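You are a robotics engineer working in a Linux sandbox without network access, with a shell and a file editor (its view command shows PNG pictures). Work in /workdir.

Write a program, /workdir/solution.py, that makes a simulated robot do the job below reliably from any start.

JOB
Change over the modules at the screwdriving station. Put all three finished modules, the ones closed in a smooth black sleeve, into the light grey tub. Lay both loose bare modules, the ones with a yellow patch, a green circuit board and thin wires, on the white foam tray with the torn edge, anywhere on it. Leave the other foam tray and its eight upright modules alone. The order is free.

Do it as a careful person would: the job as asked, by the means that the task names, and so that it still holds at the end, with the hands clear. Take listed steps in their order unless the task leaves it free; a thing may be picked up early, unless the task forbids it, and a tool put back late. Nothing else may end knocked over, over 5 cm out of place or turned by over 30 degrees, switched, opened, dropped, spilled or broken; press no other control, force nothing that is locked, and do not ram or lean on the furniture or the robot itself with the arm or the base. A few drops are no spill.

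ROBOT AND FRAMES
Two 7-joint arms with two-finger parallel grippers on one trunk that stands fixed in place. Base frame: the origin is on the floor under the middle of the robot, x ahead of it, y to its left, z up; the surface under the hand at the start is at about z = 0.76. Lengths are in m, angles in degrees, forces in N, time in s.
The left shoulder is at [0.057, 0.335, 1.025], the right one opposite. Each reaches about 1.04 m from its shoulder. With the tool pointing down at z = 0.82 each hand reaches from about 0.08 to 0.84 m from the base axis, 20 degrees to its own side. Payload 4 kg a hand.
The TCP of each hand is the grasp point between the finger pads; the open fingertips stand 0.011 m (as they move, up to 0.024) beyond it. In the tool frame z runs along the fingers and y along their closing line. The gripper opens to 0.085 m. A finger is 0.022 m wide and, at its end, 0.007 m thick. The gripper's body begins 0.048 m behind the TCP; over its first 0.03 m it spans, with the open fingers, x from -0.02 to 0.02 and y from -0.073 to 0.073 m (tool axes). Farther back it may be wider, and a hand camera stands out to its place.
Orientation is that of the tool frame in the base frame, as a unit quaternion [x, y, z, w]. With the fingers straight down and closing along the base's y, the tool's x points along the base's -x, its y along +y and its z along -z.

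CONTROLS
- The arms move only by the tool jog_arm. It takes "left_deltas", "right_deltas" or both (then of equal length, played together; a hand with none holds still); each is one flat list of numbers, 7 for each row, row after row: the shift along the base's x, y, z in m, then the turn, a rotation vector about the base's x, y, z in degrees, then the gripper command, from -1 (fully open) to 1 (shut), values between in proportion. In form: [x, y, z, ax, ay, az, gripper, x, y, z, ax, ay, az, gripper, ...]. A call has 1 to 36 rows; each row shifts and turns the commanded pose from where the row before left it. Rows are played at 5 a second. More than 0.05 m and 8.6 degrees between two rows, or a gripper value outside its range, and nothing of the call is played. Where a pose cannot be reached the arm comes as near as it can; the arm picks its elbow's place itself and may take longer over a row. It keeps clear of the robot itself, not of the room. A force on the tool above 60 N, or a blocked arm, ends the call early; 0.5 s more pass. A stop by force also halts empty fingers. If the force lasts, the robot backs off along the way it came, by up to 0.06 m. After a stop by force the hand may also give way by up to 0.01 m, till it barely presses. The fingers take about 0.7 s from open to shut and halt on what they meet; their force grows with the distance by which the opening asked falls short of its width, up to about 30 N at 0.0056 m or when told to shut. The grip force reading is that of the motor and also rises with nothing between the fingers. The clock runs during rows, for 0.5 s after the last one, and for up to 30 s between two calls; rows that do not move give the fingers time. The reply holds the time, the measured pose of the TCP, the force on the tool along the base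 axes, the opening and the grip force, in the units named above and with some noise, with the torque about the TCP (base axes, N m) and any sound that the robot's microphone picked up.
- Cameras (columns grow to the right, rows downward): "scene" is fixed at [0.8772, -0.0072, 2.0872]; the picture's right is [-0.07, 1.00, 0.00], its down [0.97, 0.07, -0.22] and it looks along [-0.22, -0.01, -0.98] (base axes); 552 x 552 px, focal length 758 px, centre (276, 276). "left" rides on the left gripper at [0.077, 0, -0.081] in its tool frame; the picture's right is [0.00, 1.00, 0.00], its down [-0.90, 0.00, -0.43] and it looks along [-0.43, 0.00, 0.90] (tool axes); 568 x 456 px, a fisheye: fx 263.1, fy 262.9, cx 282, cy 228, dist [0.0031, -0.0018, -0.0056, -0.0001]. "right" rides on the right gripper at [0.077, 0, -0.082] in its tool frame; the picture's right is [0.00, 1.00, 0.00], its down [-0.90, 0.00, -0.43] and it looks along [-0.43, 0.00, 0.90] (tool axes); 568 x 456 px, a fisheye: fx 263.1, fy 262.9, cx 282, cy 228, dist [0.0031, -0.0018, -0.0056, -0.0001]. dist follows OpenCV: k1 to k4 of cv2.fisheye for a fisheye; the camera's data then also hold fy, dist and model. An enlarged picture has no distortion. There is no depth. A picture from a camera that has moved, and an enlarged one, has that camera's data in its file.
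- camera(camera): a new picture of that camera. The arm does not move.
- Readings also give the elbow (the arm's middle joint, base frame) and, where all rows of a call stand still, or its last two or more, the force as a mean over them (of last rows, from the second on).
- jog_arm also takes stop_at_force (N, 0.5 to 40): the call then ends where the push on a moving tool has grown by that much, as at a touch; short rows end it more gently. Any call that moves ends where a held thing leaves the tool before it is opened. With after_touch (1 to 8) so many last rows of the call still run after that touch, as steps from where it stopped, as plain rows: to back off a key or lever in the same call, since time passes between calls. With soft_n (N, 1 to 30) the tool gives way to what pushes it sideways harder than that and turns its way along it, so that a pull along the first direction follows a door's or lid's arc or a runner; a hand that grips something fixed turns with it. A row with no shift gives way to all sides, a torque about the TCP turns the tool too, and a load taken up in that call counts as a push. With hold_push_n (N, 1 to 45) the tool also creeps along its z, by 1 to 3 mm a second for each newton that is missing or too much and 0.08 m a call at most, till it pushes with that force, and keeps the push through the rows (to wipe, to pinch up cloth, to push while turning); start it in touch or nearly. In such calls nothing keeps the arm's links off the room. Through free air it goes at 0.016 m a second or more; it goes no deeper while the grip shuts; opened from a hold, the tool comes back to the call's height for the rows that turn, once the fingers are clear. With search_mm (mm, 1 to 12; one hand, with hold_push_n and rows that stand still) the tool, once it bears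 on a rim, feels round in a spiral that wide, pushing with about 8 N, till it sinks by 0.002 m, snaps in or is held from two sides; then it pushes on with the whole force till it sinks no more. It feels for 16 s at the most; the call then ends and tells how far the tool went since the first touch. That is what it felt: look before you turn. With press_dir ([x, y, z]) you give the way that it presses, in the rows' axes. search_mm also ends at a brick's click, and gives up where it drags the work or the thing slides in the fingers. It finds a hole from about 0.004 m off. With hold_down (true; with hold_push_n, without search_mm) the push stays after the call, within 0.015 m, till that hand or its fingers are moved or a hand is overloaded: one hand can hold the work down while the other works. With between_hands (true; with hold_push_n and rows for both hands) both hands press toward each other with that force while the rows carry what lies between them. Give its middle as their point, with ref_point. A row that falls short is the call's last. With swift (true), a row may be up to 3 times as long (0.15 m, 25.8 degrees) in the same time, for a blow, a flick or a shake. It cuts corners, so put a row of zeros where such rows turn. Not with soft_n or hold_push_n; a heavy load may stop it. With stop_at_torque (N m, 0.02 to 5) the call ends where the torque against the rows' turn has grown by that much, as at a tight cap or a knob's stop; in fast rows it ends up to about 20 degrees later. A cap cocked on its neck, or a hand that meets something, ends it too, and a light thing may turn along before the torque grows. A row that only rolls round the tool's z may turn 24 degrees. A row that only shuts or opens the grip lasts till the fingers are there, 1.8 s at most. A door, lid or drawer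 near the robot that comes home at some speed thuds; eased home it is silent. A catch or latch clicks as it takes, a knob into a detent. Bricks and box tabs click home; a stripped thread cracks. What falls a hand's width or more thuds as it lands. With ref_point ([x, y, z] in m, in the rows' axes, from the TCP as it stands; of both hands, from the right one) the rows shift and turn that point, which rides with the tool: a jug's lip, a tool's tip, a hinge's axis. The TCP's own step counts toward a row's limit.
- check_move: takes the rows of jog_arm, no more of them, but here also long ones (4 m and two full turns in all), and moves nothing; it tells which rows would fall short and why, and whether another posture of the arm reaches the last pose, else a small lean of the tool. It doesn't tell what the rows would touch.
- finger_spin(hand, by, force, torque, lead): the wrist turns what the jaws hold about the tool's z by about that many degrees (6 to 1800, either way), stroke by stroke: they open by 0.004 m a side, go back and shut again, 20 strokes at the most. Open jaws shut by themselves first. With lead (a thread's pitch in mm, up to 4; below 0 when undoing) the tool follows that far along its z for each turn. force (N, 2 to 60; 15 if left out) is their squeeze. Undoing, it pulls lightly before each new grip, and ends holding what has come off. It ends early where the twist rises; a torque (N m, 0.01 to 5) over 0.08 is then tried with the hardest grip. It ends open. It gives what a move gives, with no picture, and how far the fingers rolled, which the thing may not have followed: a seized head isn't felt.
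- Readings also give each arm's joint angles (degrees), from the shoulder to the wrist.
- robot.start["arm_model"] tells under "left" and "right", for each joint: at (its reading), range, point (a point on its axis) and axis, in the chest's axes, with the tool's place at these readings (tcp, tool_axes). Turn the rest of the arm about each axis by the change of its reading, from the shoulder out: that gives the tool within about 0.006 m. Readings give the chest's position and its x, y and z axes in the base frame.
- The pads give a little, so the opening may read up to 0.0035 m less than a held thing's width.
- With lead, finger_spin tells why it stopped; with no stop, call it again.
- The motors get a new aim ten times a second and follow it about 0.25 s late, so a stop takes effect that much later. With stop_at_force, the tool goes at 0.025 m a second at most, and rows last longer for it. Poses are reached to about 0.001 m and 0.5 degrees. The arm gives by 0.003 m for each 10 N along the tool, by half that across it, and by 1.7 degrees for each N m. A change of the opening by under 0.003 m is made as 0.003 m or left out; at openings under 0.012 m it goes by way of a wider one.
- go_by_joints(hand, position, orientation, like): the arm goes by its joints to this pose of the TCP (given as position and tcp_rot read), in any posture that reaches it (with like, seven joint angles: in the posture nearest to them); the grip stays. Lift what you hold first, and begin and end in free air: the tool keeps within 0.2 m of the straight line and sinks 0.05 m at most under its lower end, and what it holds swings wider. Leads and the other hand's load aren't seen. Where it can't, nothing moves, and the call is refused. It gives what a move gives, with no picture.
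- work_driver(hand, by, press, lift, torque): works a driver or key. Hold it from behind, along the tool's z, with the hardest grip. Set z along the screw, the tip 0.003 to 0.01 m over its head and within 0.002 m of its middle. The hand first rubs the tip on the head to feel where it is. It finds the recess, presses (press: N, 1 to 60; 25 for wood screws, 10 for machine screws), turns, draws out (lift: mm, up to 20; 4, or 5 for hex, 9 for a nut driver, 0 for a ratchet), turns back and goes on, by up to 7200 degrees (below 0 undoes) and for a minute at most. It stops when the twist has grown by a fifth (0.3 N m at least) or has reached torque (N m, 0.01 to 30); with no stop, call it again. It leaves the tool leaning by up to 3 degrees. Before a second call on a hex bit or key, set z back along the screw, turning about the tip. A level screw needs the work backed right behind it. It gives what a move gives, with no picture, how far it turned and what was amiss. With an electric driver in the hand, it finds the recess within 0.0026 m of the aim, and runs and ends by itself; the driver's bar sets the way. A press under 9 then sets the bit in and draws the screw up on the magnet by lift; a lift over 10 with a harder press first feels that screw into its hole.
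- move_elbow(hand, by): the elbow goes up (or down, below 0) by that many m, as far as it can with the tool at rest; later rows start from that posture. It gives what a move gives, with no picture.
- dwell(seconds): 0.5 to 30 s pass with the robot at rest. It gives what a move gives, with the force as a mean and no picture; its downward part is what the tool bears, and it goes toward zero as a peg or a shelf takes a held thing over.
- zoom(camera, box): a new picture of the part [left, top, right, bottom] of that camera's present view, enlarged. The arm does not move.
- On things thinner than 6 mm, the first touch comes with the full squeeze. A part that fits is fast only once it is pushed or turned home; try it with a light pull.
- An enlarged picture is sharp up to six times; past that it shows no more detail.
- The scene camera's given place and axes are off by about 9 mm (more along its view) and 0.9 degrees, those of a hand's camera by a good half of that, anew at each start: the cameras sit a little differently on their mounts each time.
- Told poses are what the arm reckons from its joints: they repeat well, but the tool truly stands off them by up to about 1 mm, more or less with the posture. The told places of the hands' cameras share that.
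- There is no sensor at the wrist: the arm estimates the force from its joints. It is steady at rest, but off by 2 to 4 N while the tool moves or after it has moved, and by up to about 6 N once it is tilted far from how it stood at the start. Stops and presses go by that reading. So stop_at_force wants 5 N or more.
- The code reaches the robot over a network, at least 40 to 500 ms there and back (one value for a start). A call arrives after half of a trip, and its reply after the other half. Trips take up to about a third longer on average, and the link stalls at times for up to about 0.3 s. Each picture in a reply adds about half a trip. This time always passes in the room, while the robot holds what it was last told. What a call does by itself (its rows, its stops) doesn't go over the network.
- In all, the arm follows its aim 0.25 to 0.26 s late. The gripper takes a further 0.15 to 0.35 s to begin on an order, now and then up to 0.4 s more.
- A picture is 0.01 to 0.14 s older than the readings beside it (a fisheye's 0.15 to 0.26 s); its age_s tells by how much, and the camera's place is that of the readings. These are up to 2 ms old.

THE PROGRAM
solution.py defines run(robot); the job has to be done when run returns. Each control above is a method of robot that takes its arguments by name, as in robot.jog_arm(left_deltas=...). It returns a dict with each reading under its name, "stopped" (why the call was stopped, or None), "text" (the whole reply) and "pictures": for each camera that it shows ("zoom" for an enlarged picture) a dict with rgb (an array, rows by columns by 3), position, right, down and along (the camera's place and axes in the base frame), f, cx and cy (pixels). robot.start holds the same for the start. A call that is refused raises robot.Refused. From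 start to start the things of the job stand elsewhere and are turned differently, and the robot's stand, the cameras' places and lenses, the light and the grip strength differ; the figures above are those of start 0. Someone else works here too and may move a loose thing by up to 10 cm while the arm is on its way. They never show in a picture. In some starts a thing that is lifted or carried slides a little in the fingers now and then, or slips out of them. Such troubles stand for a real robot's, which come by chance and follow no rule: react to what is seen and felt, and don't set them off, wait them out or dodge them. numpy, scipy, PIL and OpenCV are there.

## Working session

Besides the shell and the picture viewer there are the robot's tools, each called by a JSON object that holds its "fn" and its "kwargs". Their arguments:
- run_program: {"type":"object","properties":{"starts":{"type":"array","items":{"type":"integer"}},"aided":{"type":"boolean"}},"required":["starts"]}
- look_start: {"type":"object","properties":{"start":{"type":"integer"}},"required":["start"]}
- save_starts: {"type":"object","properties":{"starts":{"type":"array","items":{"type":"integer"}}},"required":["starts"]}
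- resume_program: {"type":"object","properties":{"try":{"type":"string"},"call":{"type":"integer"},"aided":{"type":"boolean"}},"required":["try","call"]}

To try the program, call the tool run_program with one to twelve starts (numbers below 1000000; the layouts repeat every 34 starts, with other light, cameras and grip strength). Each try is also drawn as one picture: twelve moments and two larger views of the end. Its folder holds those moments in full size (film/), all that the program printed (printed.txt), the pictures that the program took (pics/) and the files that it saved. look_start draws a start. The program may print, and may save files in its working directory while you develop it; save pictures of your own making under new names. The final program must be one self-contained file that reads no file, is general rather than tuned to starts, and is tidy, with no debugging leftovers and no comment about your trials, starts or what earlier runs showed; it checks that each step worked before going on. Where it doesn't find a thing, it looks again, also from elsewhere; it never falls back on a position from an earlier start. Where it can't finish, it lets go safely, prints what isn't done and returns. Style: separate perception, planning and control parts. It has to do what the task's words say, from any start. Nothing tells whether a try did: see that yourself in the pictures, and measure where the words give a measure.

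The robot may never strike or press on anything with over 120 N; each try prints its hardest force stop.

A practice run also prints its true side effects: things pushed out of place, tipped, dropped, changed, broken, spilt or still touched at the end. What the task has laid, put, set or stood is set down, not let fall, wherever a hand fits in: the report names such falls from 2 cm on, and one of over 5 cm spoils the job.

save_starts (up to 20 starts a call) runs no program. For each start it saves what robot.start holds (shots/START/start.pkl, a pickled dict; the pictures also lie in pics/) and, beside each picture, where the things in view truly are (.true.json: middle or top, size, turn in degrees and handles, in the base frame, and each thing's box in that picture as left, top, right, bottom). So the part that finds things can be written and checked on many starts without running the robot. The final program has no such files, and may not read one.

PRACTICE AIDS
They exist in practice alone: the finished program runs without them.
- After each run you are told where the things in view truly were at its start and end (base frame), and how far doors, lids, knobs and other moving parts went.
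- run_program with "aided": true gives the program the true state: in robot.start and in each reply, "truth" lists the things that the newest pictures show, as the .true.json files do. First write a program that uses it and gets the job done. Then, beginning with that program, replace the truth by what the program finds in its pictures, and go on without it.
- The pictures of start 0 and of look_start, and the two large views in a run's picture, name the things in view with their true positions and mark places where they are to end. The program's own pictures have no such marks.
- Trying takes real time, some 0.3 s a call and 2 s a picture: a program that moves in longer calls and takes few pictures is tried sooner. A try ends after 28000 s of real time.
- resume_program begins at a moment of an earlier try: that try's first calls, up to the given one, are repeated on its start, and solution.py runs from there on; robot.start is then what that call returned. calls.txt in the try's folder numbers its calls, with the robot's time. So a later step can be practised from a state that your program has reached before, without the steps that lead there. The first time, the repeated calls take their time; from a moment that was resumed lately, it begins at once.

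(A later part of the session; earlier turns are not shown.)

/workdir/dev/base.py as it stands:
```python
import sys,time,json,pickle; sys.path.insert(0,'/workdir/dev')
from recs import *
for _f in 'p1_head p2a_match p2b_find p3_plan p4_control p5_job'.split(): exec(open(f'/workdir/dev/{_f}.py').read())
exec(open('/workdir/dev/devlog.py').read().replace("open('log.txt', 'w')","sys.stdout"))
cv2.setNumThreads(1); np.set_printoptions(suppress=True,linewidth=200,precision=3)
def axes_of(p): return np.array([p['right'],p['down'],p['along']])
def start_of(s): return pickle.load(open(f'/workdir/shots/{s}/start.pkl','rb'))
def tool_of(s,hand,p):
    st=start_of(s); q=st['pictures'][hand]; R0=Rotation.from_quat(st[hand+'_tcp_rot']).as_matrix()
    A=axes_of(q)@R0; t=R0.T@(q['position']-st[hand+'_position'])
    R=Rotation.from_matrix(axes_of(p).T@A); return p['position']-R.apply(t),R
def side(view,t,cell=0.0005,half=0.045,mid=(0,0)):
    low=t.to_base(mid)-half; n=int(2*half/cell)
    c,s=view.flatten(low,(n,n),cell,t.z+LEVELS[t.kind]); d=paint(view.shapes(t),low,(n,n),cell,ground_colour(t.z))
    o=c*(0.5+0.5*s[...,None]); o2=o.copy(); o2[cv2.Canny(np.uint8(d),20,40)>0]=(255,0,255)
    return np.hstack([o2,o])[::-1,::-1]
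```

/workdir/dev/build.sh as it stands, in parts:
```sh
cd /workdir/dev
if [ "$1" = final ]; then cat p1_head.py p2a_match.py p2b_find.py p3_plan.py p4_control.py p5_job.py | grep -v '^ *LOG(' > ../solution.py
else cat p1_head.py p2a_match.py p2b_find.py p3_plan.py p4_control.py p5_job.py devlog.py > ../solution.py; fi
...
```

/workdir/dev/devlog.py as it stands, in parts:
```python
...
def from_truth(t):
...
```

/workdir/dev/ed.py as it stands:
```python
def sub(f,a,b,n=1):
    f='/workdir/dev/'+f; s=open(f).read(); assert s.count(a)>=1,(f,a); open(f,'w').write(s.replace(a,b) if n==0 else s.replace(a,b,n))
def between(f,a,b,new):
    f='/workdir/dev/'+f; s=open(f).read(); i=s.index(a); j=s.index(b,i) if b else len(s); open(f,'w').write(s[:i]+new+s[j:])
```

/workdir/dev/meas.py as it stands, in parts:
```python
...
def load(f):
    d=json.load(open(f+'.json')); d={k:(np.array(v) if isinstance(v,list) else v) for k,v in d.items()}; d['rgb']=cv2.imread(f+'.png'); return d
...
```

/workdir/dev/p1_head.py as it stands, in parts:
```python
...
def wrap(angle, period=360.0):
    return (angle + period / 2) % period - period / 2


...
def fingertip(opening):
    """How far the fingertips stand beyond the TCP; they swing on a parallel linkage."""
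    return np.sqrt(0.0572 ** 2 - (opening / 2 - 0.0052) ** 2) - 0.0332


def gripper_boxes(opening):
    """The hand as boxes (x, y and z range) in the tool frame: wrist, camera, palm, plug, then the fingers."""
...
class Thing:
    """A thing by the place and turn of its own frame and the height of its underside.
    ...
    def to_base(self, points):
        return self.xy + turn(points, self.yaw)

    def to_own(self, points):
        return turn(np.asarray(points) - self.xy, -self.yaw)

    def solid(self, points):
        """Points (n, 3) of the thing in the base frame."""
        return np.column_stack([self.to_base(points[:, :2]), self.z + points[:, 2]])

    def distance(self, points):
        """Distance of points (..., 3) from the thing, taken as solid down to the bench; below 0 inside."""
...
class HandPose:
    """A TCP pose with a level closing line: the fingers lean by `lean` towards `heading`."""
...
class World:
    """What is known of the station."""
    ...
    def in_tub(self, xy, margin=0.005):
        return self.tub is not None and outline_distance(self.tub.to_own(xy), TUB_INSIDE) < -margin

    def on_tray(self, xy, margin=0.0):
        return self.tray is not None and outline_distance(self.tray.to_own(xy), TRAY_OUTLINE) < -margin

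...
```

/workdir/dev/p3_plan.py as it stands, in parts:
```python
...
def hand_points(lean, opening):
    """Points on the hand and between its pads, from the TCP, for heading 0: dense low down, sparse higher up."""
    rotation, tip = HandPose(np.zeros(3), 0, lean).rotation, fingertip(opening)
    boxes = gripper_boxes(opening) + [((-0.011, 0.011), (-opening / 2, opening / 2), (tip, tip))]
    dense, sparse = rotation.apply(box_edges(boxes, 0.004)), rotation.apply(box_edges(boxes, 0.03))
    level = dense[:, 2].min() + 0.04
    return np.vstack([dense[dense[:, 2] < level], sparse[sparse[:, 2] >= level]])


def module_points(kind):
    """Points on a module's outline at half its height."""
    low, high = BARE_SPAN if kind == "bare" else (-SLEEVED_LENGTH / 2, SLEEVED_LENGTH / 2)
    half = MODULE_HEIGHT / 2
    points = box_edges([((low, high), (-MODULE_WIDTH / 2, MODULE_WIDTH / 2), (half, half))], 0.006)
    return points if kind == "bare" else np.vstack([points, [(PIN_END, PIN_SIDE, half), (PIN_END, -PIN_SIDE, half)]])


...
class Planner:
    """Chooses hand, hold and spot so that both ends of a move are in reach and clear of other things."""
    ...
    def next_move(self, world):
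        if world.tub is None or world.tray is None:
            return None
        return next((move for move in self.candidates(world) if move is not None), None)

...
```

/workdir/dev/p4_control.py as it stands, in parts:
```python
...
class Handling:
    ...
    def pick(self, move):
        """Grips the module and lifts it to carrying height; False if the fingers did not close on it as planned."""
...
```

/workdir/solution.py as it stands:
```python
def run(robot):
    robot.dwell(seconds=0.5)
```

```bash
cd /workdir && python - <<'E'
exec(open('/workdir/dev/ed.py').read())
sub('p3_plan.py','''    """Points on the hand and between its pads, from the TCP, for heading 0: dense low down, sparse higher up."""
    rotation, tip = HandPose(np.zeros(3), 0, lean).rotation, fingertip(opening)
    boxes = gripper_boxes(opening) + [((-0.011, 0.011), (-opening / 2, opening / 2), (tip, tip))]
''','''    """Points on the hand and on its fingertips' way to a module, from the TCP, for heading 0; densest low down."""
    rotation = HandPose(np.zeros(3), 0, lean).rotation
    boxes = gripper_boxes(opening) + [((-0.011, 0.011), (-gap / 2 - 0.0075, gap / 2 + 0.0075), (fingertip(gap),) * 2)
                                      for gap in np.linspace(opening, min(opening, MODULE_WIDTH), 3)]
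''')
E
cat >> dev/base.py <<'E'
def world_of(s):
    T=from_truth(json.load(open(f'/workdir/shots/{s}/pics/000_scene.true.json')))
    w=World([t for t in T if t.kind=='tub'][0],[t for t in T if t.kind=='tray'][0],[t for t in T if t.kind in WANTED])
    w.equipment=[Thing(k,w.tray.to_base(m),w.tray.yaw+y) for k,(m,y,_,_) in EQUIPMENT.items()]; return w
E
cat > dev/t11.py <<'E'
exec(open('/workdir/dev/base.py').read())
rng=np.random.default_rng(int(sys.argv[1])); kind=sys.argv[2]; out=[]
while len(out)<int(sys.argv[3]):
    s=int(rng.integers(20)); w=world_of(s); P=Planner(start_of(s))
    for _ in range(500):
        xy=w.tray.to_base((rng.uniform(-0.13,0.05),rng.uniform(-0.04,0.28))); yaw=w.tray.yaw+(rng.normal(-87,20) if kind=='sleeved' and rng.random()<.7 else rng.uniform(0,360))
        m=Thing(kind,xy,wrap(yaw)); pts=m.solid(module_points(kind))
        g=min(w.tub.distance(pts).min(),w.tray.distance(pts).min()+0.003)
        if 0<g<0.008 and not w.in_tub(xy,-0.005) and not w.on_tray(xy): break
    w.modules=[m]; seq=[]
    for _ in range(3):
        t=time.time(); mv=P.next_move(w)
        seq.append('NONE' if mv is None else f'{mv.goal} {mv.cost:.1f}'+(f' z{mv.pick.xyz[2]:.3f}' if mv.goal=='righting' else ''))
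        if mv is None or mv.goal not in('nudge','bench'): break
        w.modules=[mv.spot]
    out.append(seq); print(s,np.round(w.tray.to_own(xy)*1000).astype(int).tolist(),round(wrap(yaw-w.tray.yaw)),'>'.join(seq),end=' | ',flush=True)
print(Counter(tuple(x.split()[0] for x in q) for q in out))
E
(python dev/t11.py 1 sleeved 40 > /tmp/a.txt 2>&1 & python dev/t11.py 2 bare 30 > /tmp/b.txt 2>&1; wait); cat /tmp/a.txt /tmp/b.txt
```

```text
9 [10, 156] 14 layout 9.2 | 10 [18, 179] 69 bench 3.1>layout 1.4 | 11 [-96, -14] -50 layout 7.8 | 16 [19, 243] -71 bench 6.3>layout 1.4 | 13 [-64, 103] -107 layout 0.7 | 15 [-93, 51] -97 layout 3.1 | 18 [5, 102] -77 bench 7.1>layout 0.3 | 11 [-93, 73] -72 layout 5.2 | 19 [-91, 63] -97 layout 4.0 | 2 [-51, 93] 111 layout 3.1 | 9 [-80, 95] -99 layout 3.0 | 10 [13, 176] -95 bench 3.4>layout 1.4 | 1 [-54, 131] -108 layout 0.7 | 3 [-65, 134] -73 layout 6.3 | 17 [25, 255] -148 layout 2.6 | 18 [24, 98] -115 layout 3.5 | 3 [-15, 98] -59 layout 8.6 | 15 [-117, 159] 51 layout 1.0 | 17 [21, 197] 3 layout 0.4 | 11 [-97, 52] -71 layout 12.0 | 2 [-95, 78] -72 layout 2.2 | 10 [18, 225] -14 righting 5.9 z0.800 | 15 [-95, 61] -173 layout 0.4 | 7 [-88, 89] -94 layout 1.7 | 10 [-101, 76] 124 layout 0.6 | 12 [19, 265] 163 layout 2.4 | 10 [14, 170] -129 bench 6.7>layout 1.4 | 16 [19, 171] -80 righting 6.4 z0.800 | 3 [-43, 103] -106 layout 1.7 | 12 [-94, -35] -74 righting 4.6 z0.800 | 19 [-101, -7] -50 layout 4.6 | 4 [-13, 140] 4 righting 7.0 z0.788 | 15 [-47, 138] -75 layout 8.2 | 4 [-8, 103] -66 layout 3.4 | 6 [-109, 140] -86 layout 2.3 | 16 [-120, 146] -105 layout 2.1 | 11 [-33, 98] 30 righting 4.2 z0.801 | 19 [-64, 102] -95 layout 1.5 | 12 [-90, -38] -93 layout 7.9 | 6 [18, 178] -61 layout 8.8 | Counter({('layout',): 30, ('bench', 'layout'): 5, ('righting',):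 5})
16 [30, 208] 115 righting 7.3 z0.800 | 5 [-123, 185] 164 tray 3.3 | 5 [-120, 274] 161 tray 5.8 | 17 [-92, 140] -83 tray 1.4 | 13 [-129, 250] -118 righting 4.4 z0.788 | 1 [-8, 118] -31 tray 1.0 | 4 [-127, 213] -98 righting 5.5 z0.788 | 14 [-87, -16] -92 righting 6.7 z0.800 | 12 [-100, 75] 32 tray 0.8 | 0 [-91, -33] 116 righting 4.6 z0.800 | 5 [-121, 127] 93 tray 0.8 | 15 [-68, 118] 25 tray 0.8 | 19 [35, 221] 124 righting 6.3 z0.800 | 6 [22, 125] 135 tray 1.0 | 4 [2, 161] 4 tray 10.2 | 19 [-87, 15] -150 tray 5.0 | 9 [-84, 47] 171 tray 3.5 | 4 [-45, 143] 2 righting 7.9 z0.788 | 13 [-116, 10] 52 tray 0.3 | 15 [-53, 94] 52 tray 6.2 | 15 [24, 171] -143 tray 10.6 | 16 [31, 133] -115 tray 1.5 | 7 [-104, 142] -170 tray 3.0 | 13 [-74, 80] 93 tray 3.3 | 15 [-59, 135] -134 tray 5.0 | 12 [-92, 42] 144 tray 4.4 | 12 [-104, 141] -5 tray 5.1 | 2 [28, 105] -162 tray 4.1 | 0 [-46, 116] 149 tray 8.3 | 14 [14, 92] -179 righting 4.8 z0.800 | Counter({('tray',): 22, ('righting',): 8})
```

```bash
cd /workdir && ls && ls dev && cat dev/build.sh && bash dev/build.sh final && wc -l solution.py && cat dev/p1_head.py
```

```text
bak
bak2
bak3
bak4
dev
pics
runs
shots
solution.py
start0
a.pkl
b.pkl
base.py
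brief.py
build.sh
c.pkl
cal.pkl
cal.py
cal2.py
cal3.py
cal4.py
crop.py
d.pkl
devlog.py
ed.py
ends.py
feat.pkl
feat.py
fing.py
fing2.py
joints.py
lib0.py
meas.py
mk_mounts.py
mont.py
mounts.pkl
mounts_cal.pkl
moves.sh
o.png
p1_head.py
p2a_match.py
p2b_find.py
p3_plan.py
p4_control.py
p5_job.py
recs.py
rep.py
stats.py
stub.py
summ.py
t1.py
t10.py
t11.py
t2.py
t3.py
t4.py
t5.py
t6.py
t7.py
t8.py
t9.py
tplan.py
truemount.py
v1.py
v2.py
cd /workdir/dev
if [ "$1" = final ]; then cat p1_head.py p2a_match.py p2b_find.py p3_plan.py p4_control.py p5_job.py | grep -v '^ *LOG(' > ../solution.py
else cat p1_head.py p2a_match.py p2b_find.py p3_plan.py p4_control.py p5_job.py devlog.py > ../solution.py; fi
python -c "import ast;ast.parse(open('/workdir/solution.py').read())"; wc -l ../solution.py
1349 ../solution.py
1349 solution.py
"""Module change-over at the screwdriving station.

The three sleeved modules go into the light grey tub, the two bare modules onto the torn foam tray.
Tub and tray lie beyond straight-down reach, so the hand leans outward with its camera on top and
keeps one lean from pick to set-down. Lengths are in m, angles in degrees, places in the base frame.
"""
from collections import Counter
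from dataclasses import dataclass, field, replace
from functools import lru_cache
from itertools import product

import cv2
import numpy as np
from scipy import ndimage
from scipy.optimize import least_squares
from scipy.spatial.transform import Rotation

HANDS = ("left", "right")
WANTED = {"sleeved": 3, "bare": 2}
BENCH_Z = 0.76
# The square of the bench that both arms can work in.
WORK_CENTRE, WORK_HALF = np.array([0.67, 0.0]), 0.37

# A module's own x runs from its grey cap to its pin or wires; its origin is where it is gripped.
MODULE_WIDTH, MODULE_HEIGHT = 0.0354, 0.0176
SLEEVED_LENGTH, PIN_END, PIN_SIDE = 0.039, 0.027, 0.0085
BARE_SPAN = (-0.0105, 0.055)
MODULE_SPACING = 0.027
# The tub's own x runs along its length. Outlines are half length, half width and corner radius.
TUB_OUTSIDE, TUB_INSIDE = (0.0637, 0.0473, 0.023), (0.058, 0.0418, 0.016)
TUB_FLOOR, TUB_HEIGHT = 0.004, 0.035
# The tray's own x and y point to its two straight edges.
TRAY_OUTLINE, TRAY_HEIGHT = (0.068, 0.068, 0.002), 0.014
# The station's equipment stands beyond the tray's torn side: middle and turn in the tray's frame, outline, height.
EQUIPMENT = {"screwdriver": ((-0.156, -0.195), 43.5, (0.15, 0.047, 0.04), 0.06),
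             "feeder": ((0.1, -0.31), 10, (0.195, 0.15, 0.02), 0.35)}

MAX_OPENING = 0.085


def wrap(angle, period=360.0):
    return (angle + period / 2) % period - period / 2


def turn(points, angle):
    """Points (..., 2) turned about the vertical."""
    c, s = np.cos(np.radians(angle)), np.sin(np.radians(angle))
    return np.asarray(points, float) @ np.array([[c, s], [-s, c]])


def outline_distance(points, outline):
    """Signed distance of points (..., 2) from a rounded rectangle about the origin."""
    half_x, half_y, radius = outline
    dx, dy = np.abs(points[..., 0]) - half_x + radius, np.abs(points[..., 1]) - half_y + radius
    return np.hypot(np.maximum(dx, 0), np.maximum(dy, 0)) + np.minimum(np.maximum(dx, dy), 0) - radius


def fingertip(opening):
    """How far the fingertips stand beyond the TCP; they swing on a parallel linkage."""
    return np.sqrt(0.0572 ** 2 - (opening / 2 - 0.0052) ** 2) - 0.0332


def gripper_boxes(opening):
    """The hand as boxes (x, y and z range) in the tool frame: wrist, camera, palm, plug, then the fingers."""
    tip, face = fingertip(opening), opening / 2
    boxes = [((-0.038, 0.038), (-0.043, 0.043), (-0.36, -0.085)),
             ((0.038, 0.105), (-0.025, 0.025), (-0.125, -0.07)),
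             ((-0.02, 0.02), (-0.04, 0.04), (-0.085, -0.048)),
             ((-0.055, -0.03), (-0.018, 0.018), (-0.12, -0.078))]
    finger = [(0.011, 0.0, 0.0075, 0.0, 0.0375), (0.007, 0.0075, 0.012, 0.007, 0.043),
              (0.0195, 0.002, 0.013, 0.04, 0.06), (0.0135, 0.0, 0.026, 0.043, 0.062),
              (0.02, -0.005, 0.036, 0.062, 0.11)]
    for side, (half, inner, outer, near, far) in product((-1, 1), finger):
        boxes.append(((-half, half), (side * (face + inner), side * (face + outer)), (tip - far, tip - near)))
    return boxes


@dataclass(eq=False)
class Thing:
    """A thing by the place and turn of its own frame and the height of its underside.

    A module is `askew` if it does not lie flat; its own y is then the direction in which it looks longest.
    """
    kind: str
    xy: np.ndarray
    yaw: float
    z: float = BENCH_Z
    likeness: float = 0.0
    askew: bool = False
    face_down: bool = False

    def to_base(self, points):
        return self.xy + turn(points, self.yaw)

    def to_own(self, points):
        return turn(np.asarray(points) - self.xy, -self.yaw)

    def solid(self, points):
        """Points (n, 3) of the thing in the base frame."""
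        return np.column_stack([self.to_base(points[:, :2]), self.z + points[:, 2]])

    def distance(self, points):
        """Distance of points (..., 3) from the thing, taken as solid down to the bench; below 0 inside."""
        own, height = self.to_own(points[..., :2]), points[..., 2] - self.z
        if self.kind in EQUIPMENT:
            outline, top = EQUIPMENT[self.kind][2:]
            return np.maximum(outline_distance(own, outline), height - top)
        if self.kind == "tub":
            wall = np.maximum(outline_distance(own, TUB_OUTSIDE), -outline_distance(own, TUB_INSIDE))
            return np.maximum(wall, height - TUB_HEIGHT)
        if self.kind == "tray":
            return np.maximum(outline_distance(own, TRAY_OUTLINE) - 0.003, height - TRAY_HEIGHT)
        if self.askew:
            return np.maximum(outline_distance(own, (0.02, 0.015, 0.01)), height - SLEEVED_LENGTH)
        if self.kind == "bare":
            outline = ((BARE_SPAN[1] - BARE_SPAN[0]) / 2, MODULE_WIDTH / 2, 0.002)
            return np.maximum(outline_distance(own - (np.mean(BARE_SPAN), 0), outline), height - MODULE_HEIGHT)
        radius = MODULE_HEIGHT / 2
        along, across, above = own[..., 0], np.abs(own[..., 1]), np.maximum(height - radius, 0)
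        sleeve = np.hypot(np.maximum(across - MODULE_WIDTH / 2 + radius, 0), above) - radius
        pin = np.hypot(across - PIN_SIDE, above) - 0.001
        return np.minimum(np.maximum(sleeve, np.abs(along) - SLEEVED_LENGTH / 2),
                          np.maximum(pin, np.abs(along - PIN_END / 2) - PIN_END / 2))


@dataclass(eq=False)
class HandPose:
    """A TCP pose with a level closing line: the fingers lean by `lean` towards `heading`."""
    xyz: np.ndarray
    heading: float
    lean: float

    @property
    def rotation(self):
        return Rotation.from_euler("ZYX", [self.heading, -self.lean, 180], degrees=True)

    def shifted(self, ahead=0.0, up=0.0):
        return replace(self, xyz=self.xyz + [*turn((ahead, 0), self.heading), up])

    def part_way(self, other, share):
        ends = zip((self.xyz, self.heading, self.lean), (other.xyz, other.heading, other.lean))
        return HandPose(*[here + share * (there - here) for here, there in ends])

    def toward(self, other, distance):
        return self.part_way(other, distance / np.linalg.norm(other.xyz - self.xyz))


@dataclass
class World:
    """What is known of the station."""
    tub: Thing = None
    tray: Thing = None
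    modules: list = field(default_factory=list)
    equipment: list = field(default_factory=list)

    def of_kind(self, kind):
        return [module for module in self.modules if module.kind == kind]

    def unseen_kinds(self):
        return sorted((Counter(WANTED) - Counter(module.kind for module in self.modules)).elements())

    def without(self, module):
        return replace(self, modules=[other for other in self.modules if other is not module])

    def in_tub(self, xy, margin=0.005):
        return self.tub is not None and outline_distance(self.tub.to_own(xy), TUB_INSIDE) < -margin

    def on_tray(self, xy, margin=0.0):
        return self.tray is not None and outline_distance(self.tray.to_own(xy), TRAY_OUTLINE) < -margin

    def support(self, xy):
        """Height of the surface on which a module lies at each of the places xy (..., 2)."""
        level = np.full(np.shape(xy)[:-1], BENCH_Z)
        return level + np.where(self.in_tub(xy), TUB_FLOOR, np.where(self.on_tray(xy), TRAY_HEIGHT, 0.0))

    def is_home(self, module):
        if module.kind == "sleeved":
            return self.in_tub(module.xy, 0.012)
        ends = module.to_base([(end, 0) for end in BARE_SPAN])
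        wholly_on = np.all(self.on_tray(ends, 0.003)) and self.on_tray(ends.mean(axis=0), 0.022)
        return wholly_on and not module.askew and not module.face_down

    def at_home(self):
        return Counter(module.kind for module in self.modules if self.is_home(module))
```

```bash
cd /workdir && cat dev/p3_plan.py
```

```text
# ----------------------------------------------------------------------------------------------
# Planning
# ----------------------------------------------------------------------------------------------

LEANS = range(0, 47, 3)
RELEASE_PLAY = 0.004
SHUT_FINGERS = 0.024
CARRY_Z = BENCH_Z + TUB_HEIGHT + 0.011
# Places in the tub's frame (x, y, turn) at which three modules and the fingers all find room.
# The first module is then pushed against the end wall.
TUB_LAYOUT = ((0.027, 0.0, 90), (-0.019, -0.0222, 0), (-0.019, 0.0155, 0))
MAX_SETBACKS = 4
EQUIPMENT_GAP = 0.012
# A module that does not lie flat is taken with a wide opening, tilted and set on the bench, where it tips flat.
RIGHTING_OPENING, RIGHTING_TILT = 0.07, 45
TRAY_LANES = (0.033, -0.027)


@dataclass(eq=False)
class Hold:
    """How a module sits in a hand; offset and turn are those of its frame from the TCP and the heading."""
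    hand: str
    kind: str
    lean: float
    width: float
    offset: np.ndarray
    yaw: float

    def hand_pose(self, module):
        heading = wrap(module.yaw - self.yaw)
        xy = module.xy - turn(self.offset[:2], heading)
        return HandPose(np.array([*xy, module.z - self.offset[2]]), heading, self.lean)

    def module_at(self, pose):
        xy = pose.xyz[:2] + turn(self.offset[:2], pose.heading)
        return Thing(self.kind, xy, wrap(pose.heading + self.yaw), pose.xyz[2] + self.offset[2])

    def as_seen(self, module, pose):
        """This hold, corrected by how far the module is seen to have slid along the pads."""
        ahead = turn(module.xy - pose.xyz[:2], -pose.heading)[0]
        return replace(self, offset=np.array([ahead, *self.offset[1:]]))


@dataclass(eq=False)
class Move:
    """One pick and set-down. `goal` is "righting" or names a way of listing spots, see `spots_for`."""
    module: Thing
    hold: Hold
    pick: HandPose
    opening: float
    goal: str
    spot: Thing
    cost: float


def hold_by_corner(hand, kind, lean, width, yaw, corner):
    """The hold in which the pads' lowest corner lies so far ahead of and above the module's origin."""
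    sin, cos, tip = np.sin(np.radians(lean)), np.cos(np.radians(lean)), fingertip(width)
    offset = np.array([tip * sin - 0.011 * cos - corner[0], 0.0, -tip * cos - 0.011 * sin - corner[1]])
    return Hold(hand, kind, lean, width, offset, yaw)


def possible_holds(hand, kind, lean):
    """Holds across the sides and, for a sleeved module, across the ends with the pad's corner beside the pin."""
    ways = [(MODULE_WIDTH, yaw, (-0.011 + 0.008 * min(lean / 36, 1), 0.002)) for yaw in (0, 180)]
    if kind == "sleeved" and lean >= 30:
        ways += [(SLEEVED_LENGTH, yaw, (-0.0035, 0.0055)) for yaw in (90, -90)]
    return [hold_by_corner(hand, kind, lean, *way) for way in ways]


def turning_holds(hand):
    """The holds before and after a tilt that rolls a bare module a quarter turn over its cap."""
    return [hold_by_corner(hand, "bare", lean, MODULE_WIDTH, 180, (ahead, 0.002))
            for lean, ahead in ((51, -0.002), (-30, 0.005))]


def box_edges(boxes, spacing):
    """Points along the edges of boxes."""
    points = []
    for box, axis in product(boxes, range(3)):
        low, high = box[axis]
        line = np.linspace(low, high, int(abs(high - low) / spacing) + 2)
        points += product(*[line if k == axis else box[k] for k in range(3)])
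    return np.unique(np.array(points), axis=0)


@lru_cache(maxsize=None)
def hand_points(lean, opening):
    """Points on the hand and on its fingertips' way to a module, from the TCP, for heading 0; densest low down."""
    rotation = HandPose(np.zeros(3), 0, lean).rotation
    boxes = gripper_boxes(opening) + [((-0.011, 0.011), (-gap / 2 - 0.0075, gap / 2 + 0.0075), (fingertip(gap),) * 2)
                                      for gap in np.linspace(opening, min(opening, MODULE_WIDTH), 3)]
    dense, sparse = rotation.apply(box_edges(boxes, 0.004)), rotation.apply(box_edges(boxes, 0.03))
    level = dense[:, 2].min() + 0.04
    return np.vstack([dense[dense[:, 2] < level], sparse[sparse[:, 2] >= level]])


def module_points(kind):
    """Points on a module's outline at half its height."""
    low, high = BARE_SPAN if kind == "bare" else (-SLEEVED_LENGTH / 2, SLEEVED_LENGTH / 2)
    half = MODULE_HEIGHT / 2
    points = box_edges([((low, high), (-MODULE_WIDTH / 2, MODULE_WIDTH / 2), (half, half))], 0.006)
    return points if kind == "bare" else np.vstack([points, [(PIN_END, PIN_SIDE, half), (PIN_END, -PIN_SIDE, half)]])


def placed(points, frames):
    """Points (n, 3) put into each of the level frames (x, y, z, turn): an array (frames, n, 3)."""
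    x, y, z, angle = np.array(frames, float).T[:, :, None]
    c, s = np.cos(np.radians(angle)), np.sin(np.radians(angle))
    px, py, pz = points.T
    return np.stack([x + c * px - s * py, y + s * px + c * py, z + pz], axis=-1)


def crowding(world, points, support, wanted_gap, least_gap):
    """Cost of the nearness of each set of points (sets, n, 3) to other things; infinite where they clash."""
    low, high = points[..., :2].min(axis=(0, 1)) - 0.1, points[..., :2].max(axis=(0, 1)) + 0.1
    things = world.modules + [world.tub] + ([world.tray] if support < BENCH_Z + TRAY_HEIGHT / 2 else [])
    near = [(thing, wanted_gap) for thing in things if np.all((low < thing.xy) & (thing.xy < high))]
    cost = np.zeros(len(points))
    for thing, wanted in near + [(thing, EQUIPMENT_GAP) for thing in world.equipment]:
        gap = thing.distance(points).min(axis=1)
        cost += np.where(gap < least_gap, np.inf, 4 * np.maximum(1 - gap / wanted, 0) ** 2)
    return cost


def spots_for(goal, world):
    """Where a module's middle may be laid: a list of (xy, turn modulo 180, height, cost); by default on the bench."""
    tub, tray, floor = world.tub, world.tray, BENCH_Z + TUB_FLOOR
    if goal == "layout":
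        free = free_tub_places(world)[:1]
        return [(tub.to_base((x + dx, y + dy)), tub.yaw + yaw + dyaw, floor, 60 * np.hypot(dx, dy) + abs(dyaw) / 20)
                for x, y, yaw in free for dyaw in (0, -3, 3)
                for dx, dy in product(np.arange(-7, 4.1, 1) / 1000 * np.sign(-x), np.arange(-3, 3.1, 1) / 1000)]
    if goal in ("tub floor", "tub pile"):
        z, centring = (floor, 0) if goal == "tub floor" else (floor + MODULE_HEIGHT, 30)
        grid = product(np.arange(-33, 34, 3) / 1000, np.arange(-21, 22, 3.5) / 1000, range(0, 180, 15))
        return [(tub.to_base((x, y)), tub.yaw + yaw, z, centring * np.hypot(x, y)) for x, y, yaw in grid]
    if goal == "tray":
        return [(tray.to_base((x, lane + dy)), tray.yaw + yaw, BENCH_Z + TRAY_HEIGHT,
                 10 * abs(x) + 150 * abs(dy) + abs(yaw) / 15)
                for lane, dy, x, yaw in product(TRAY_LANES, (0, -0.005, 0.005), (0, -0.008, 0.008, -0.016, 0.016),
                                                (0, -15, 15, -30, 30))]
    middle = (tub.xy + tray.xy) / 2 - (0.21, 0)
    return [(middle + (x, y), yaw, BENCH_Z, 8 * np.hypot(x, y))
            for x, y, yaw in product(np.arange(-8, 5, 4) / 100, np.arange(-16, 17, 4) / 100, range(0, 180, 30))]


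def match_layout(world):
    """The free places of the tub layout, and the modules in the tub that lie on none of its places."""
    tub = world.tub
    flip = 1 if np.sin(np.radians(tub.yaw)) > 0 else -1
    outcomes = []
    for mirror in (1, -1):
        free, strays = [], [module for module in world.modules if world.in_tub(module.xy)]
        for x, y, yaw in TUB_LAYOUT:
            place = (flip * mirror * x, flip * y, yaw)
            slack = (0.016, 0.022) if yaw else (0.014, 0.007)
            here = [module for module in strays if module.kind == "sleeved"
                    and np.all(np.abs(tub.to_own(module.xy) - place[:2]) < slack)
                    and abs(wrap(module.yaw - tub.yaw - yaw, 180)) < 12]
            if here:
                strays.remove(here[0])
            else:
                free.append(place)
        outcomes.append((free, strays))
    return min(outcomes, key=lambda outcome: len(outcome[0]))


def free_tub_places(world):
    return match_layout(world)[0]


def wall_push(hold, spot, tub):
    """Start and end pose of shut fingers that push a module lying across the tub to the nearer end wall."""
    pose, along = hold.hand_pose(spot), tub.to_own(spot.xy)[0]
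    direction = np.array([*turn((np.sign(along), 0), tub.yaw), 0])
    touch = pose.xyz - direction * (MODULE_WIDTH / 2 + SHUT_FINGERS / 2) + (0, 0, 0.002)
    stroke = TUB_INSIDE[0] - MODULE_WIDTH / 2 - abs(along)
    return replace(pose, xyz=touch - 0.005 * direction), replace(pose, xyz=touch + stroke * direction)


class Planner:
    """Chooses hand, hold and spot so that both ends of a move are in reach and clear of other things."""

    def __init__(self, start):
        self.shoulder = {}
        for hand in HANDS:
            model = start["arm_model"][hand]
            joints = np.array(model["point"]) @ np.array(start["chest axes"]) + start["chest position"]
            self.shoulder[hand] = joints[1]
        self.stretch = np.linalg.norm(joints[3] - joints[1]) + np.linalg.norm(joints[5] - joints[3])
        self.wrist_to_tcp = np.linalg.norm(np.array(model["tcp"]) - model["point"][5])
        self.setbacks, self.failed_picks = Counter(), []

    def strain(self, hand, frames, lean):
        """Cost of reaching TCP frames (x, y, z, heading), also raised to carrying height; infinite out of reach."""
        frames = np.array(frames, float)
        behind = self.wrist_to_tcp * np.array([[-np.sin(np.radians(lean)), 0, np.cos(np.radians(lean))]])
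        wrist = placed(behind, frames)[:, 0] - self.shoulder[hand]
        near = np.linalg.norm(wrist, axis=1)
        spare = self.stretch - np.maximum(near, np.linalg.norm(wrist + (0, 0, 0.06), axis=1))
        outward = np.degrees(np.arctan2(wrist[:, 1], wrist[:, 0]))
        twist = np.abs(wrap(frames[:, 3] - outward))
        cost = 2 * np.maximum(1 - spare / 0.04, 0) ** 2 + (twist / 90) ** 2
        return np.where((spare < 0.007) | (near < 0.33) | (twist > 115), np.inf, cost)

    def best_spot(self, hold, goal, world):
        """The cheapest spot for a held module and its cost, or (None, inf)."""
        middle = np.mean(BARE_SPAN) if hold.kind == "bare" else 0.0
        spots, costs = [], []
        for (xy, yaw, z, cost), flip in product(spots_for(goal, world), (0, 180)):
            spots.append(Thing(hold.kind, xy - turn((middle, 0), yaw + flip), wrap(yaw + flip), z))
            costs.append(cost)
        if not spots:
            return None, np.inf
        frames = np.array([(*pose.xyz, pose.heading) for pose in map(hold.hand_pose, spots)])
        costs = np.array(costs) + self.strain(hold.hand, frames, hold.lean)
        for turning in turning_holds(hold.hand) if goal == "turning" else ():
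            costs += self.pick_costs(hold.hand, [*map(turning.hand_pose, spots)], RIGHTING_OPENING, spots[0], world)
        usable = np.flatnonzero(np.isfinite(costs))
        if len(usable):
            body = placed(module_points(hold.kind), [(*spots[k].xy, spots[k].z, spots[k].yaw) for k in usable])
            gap = {"tray": 0.008, "bench": 0.03}.get(goal, 0.003)
            costs[usable] += crowding(world, body, spots[0].z, gap, -0.0025)
            usable = np.flatnonzero(np.isfinite(costs))
        if not len(usable):
            return None, np.inf
        fingers = placed(hand_points(hold.lean, hold.width + 0.001), frames[usable])
        costs[usable] += crowding(world, fingers, spots[0].z, min(gap, 0.01), -0.0025)
        best = int(np.argmin(costs))
        return (spots[best], costs[best]) if np.isfinite(costs[best]) else (None, np.inf)

    def pick_costs(self, hand, poses, opening, module, world):
        """Cost of bringing the open hand around a module in each of the poses, which share one lean."""
        frames, lean = np.array([(*pose.xyz, pose.heading) for pose in poses]), poses[0].lean
        costs = self.strain(hand, frames, lean)
        for failed in self.failed_picks:
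            alike = np.abs(wrap(frames[:, 3] - failed.heading)) < 30
            costs += 3 * (alike & (np.linalg.norm(frames[:, :3] - failed.xyz, axis=1) < 0.02))
        if np.isfinite(costs).any():
            fingers = placed(hand_points(lean, opening), frames)
            costs += crowding(world.without(module), fingers, module.z, 0.005, -0.0005)
        return costs

    def best_pick(self, module, hold, world):
        """The cheapest (cost, pose, opening) for taking a module; closing fingers make up for a skewed approach."""
        options = []
        for play, penalty, most_skew in ((0.024, 0.0, 24), (0.012, 0.7, 12), (0.004, 2.0, 0)):
            skews = range(-most_skew, most_skew + 1, 12) if hold.width == MODULE_WIDTH else (0,)
            poses = [hold.hand_pose(replace(module, yaw=module.yaw + skew)) for skew in skews]
            costs = self.pick_costs(hold.hand, poses, hold.width + play, module, world) + np.abs(skews) / 6
            options += [(cost + penalty, pose, hold.width + play) for cost, pose in zip(costs, poses)]
        return min(options, key=lambda option: option[0])

    def plan(self, modules, goal, world, hands=HANDS):
        """The cheapest move of one of the modules to the goal, or None."""
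        if self.setbacks[goal] >= MAX_SETBACKS:
            return None
        picks = []
        for module, hand, lean in product([module for module in modules if not module.askew], hands, LEANS):
            for hold in possible_holds(hand, module.kind, lean):
                cost, pose, opening = self.best_pick(module, hold, world)
                cost += abs(lean - 24) / 40 + (0 if hold.width == MODULE_WIDTH else 1)
                if np.isfinite(cost):
                    picks.append(Move(module, hold, pose, opening, goal, None, cost))
        best = None
        for move in sorted(picks, key=lambda move: move.cost):
            if best is not None and move.cost >= best.cost:
                break
            spot, cost = self.best_spot(move.hold, goal, world.without(move.module))
            if spot is not None and (best is None or move.cost + cost < best.cost):
                best = replace(move, spot=spot, cost=move.cost + cost)
        return best

    def plan_via_bench(self, modules, goal, world):
        """A move to the bench from where a second one, with another hold, reaches the goal; or None."""
        for module in modules:
            move = self.plan([module], "bench", world)
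            if move is not None:
                after = replace(world, modules=world.without(module).modules + [move.spot])
                if self.plan([move.spot], goal, after) is not None:
                    return move
        return None

    def plan_righting(self, modules, world):
        """The cheapest move that takes one of the modules however it lies and tips it flat on the bench, or None."""
        if self.setbacks["righting"] >= MAX_SETBACKS:
            return None
        picks, yaws = [], np.arange(0, 360, 15)
        for module, hand, lean, ahead, height in product(modules, HANDS, (45, 24), (-0.006, -0.012, -0.018),
                                                         (0.004, 0.016, 0.037)):
            holds = [hold_by_corner(hand, module.kind, lean, MODULE_WIDTH, yaw, (ahead, height)) for yaw in yaws]
            poses = [hold.hand_pose(module) for hold in holds]
            costs = self.pick_costs(hand, poses, RIGHTING_OPENING, module, world)
            costs += np.abs(wrap(yaws, 180)) / 15 + 150 * (height - ahead)
            best = int(np.argmin(costs))
            tilted = replace(holds[best], lean=lean - RIGHTING_TILT)
            picks.append(Move(module, tilted, poses[best], RIGHTING_OPENING, "righting", None, costs[best]))
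        for move in sorted((move for move in picks if np.isfinite(move.cost)), key=lambda move: move.cost):
            spot = self.best_spot(move.hold, "bench", world.without(move.module))[0]
            if spot is not None:
                return replace(move, spot=spot)
        return None

    def candidates(self, world):
        """Moves (or None) in their order of preference; the sleeved modules come first, as they clear the tray."""
        sleeved, bare = ([module for module in world.of_kind(kind) if not world.is_home(module)] for kind in WANTED)
        strays = match_layout(world)[1]
        yield self.plan_righting([module for module in sleeved + bare if module.askew], world)
        yield self.plan([module for module in strays if module.kind == "bare"], "bench", world)
        if sleeved:
            strays = [module for module in strays if module.kind == "sleeved"]
            if strays and len(sleeved) == 1:
                yield self.plan(sleeved, "tub floor", world)
            for modules, goal in ((strays, "layout"), (sleeved, "layout"), (sleeved, "tub floor")):
                yield self.plan(modules, goal, world) or self.plan_via_bench(modules, goal, world)
            yield self.plan_righting(strays, world)
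            yield self.plan(sleeved, "tub pile", world) or self.plan_via_bench(sleeved, "tub pile", world)
        yield self.plan([module for module in bare if module.face_down], "turning", world)
        bare = [module for module in bare if not world.is_home(replace(module, face_down=False))]
        yield self.plan(bare, "tray", world) or self.plan_via_bench(bare, "tray", world)
        yield self.plan_righting(sleeved + bare, world)

    def next_move(self, world):
        if world.tub is None or world.tray is None:
            return None
        return next((move for move in self.candidates(world) if move is not None), None)

    def take_note(self, move, progress):
        """Counts moves in a row that brought no module home, so that other ways get their turn."""
        if progress:
            self.setbacks.clear()
        else:
            self.setbacks[move.goal] += 1
```

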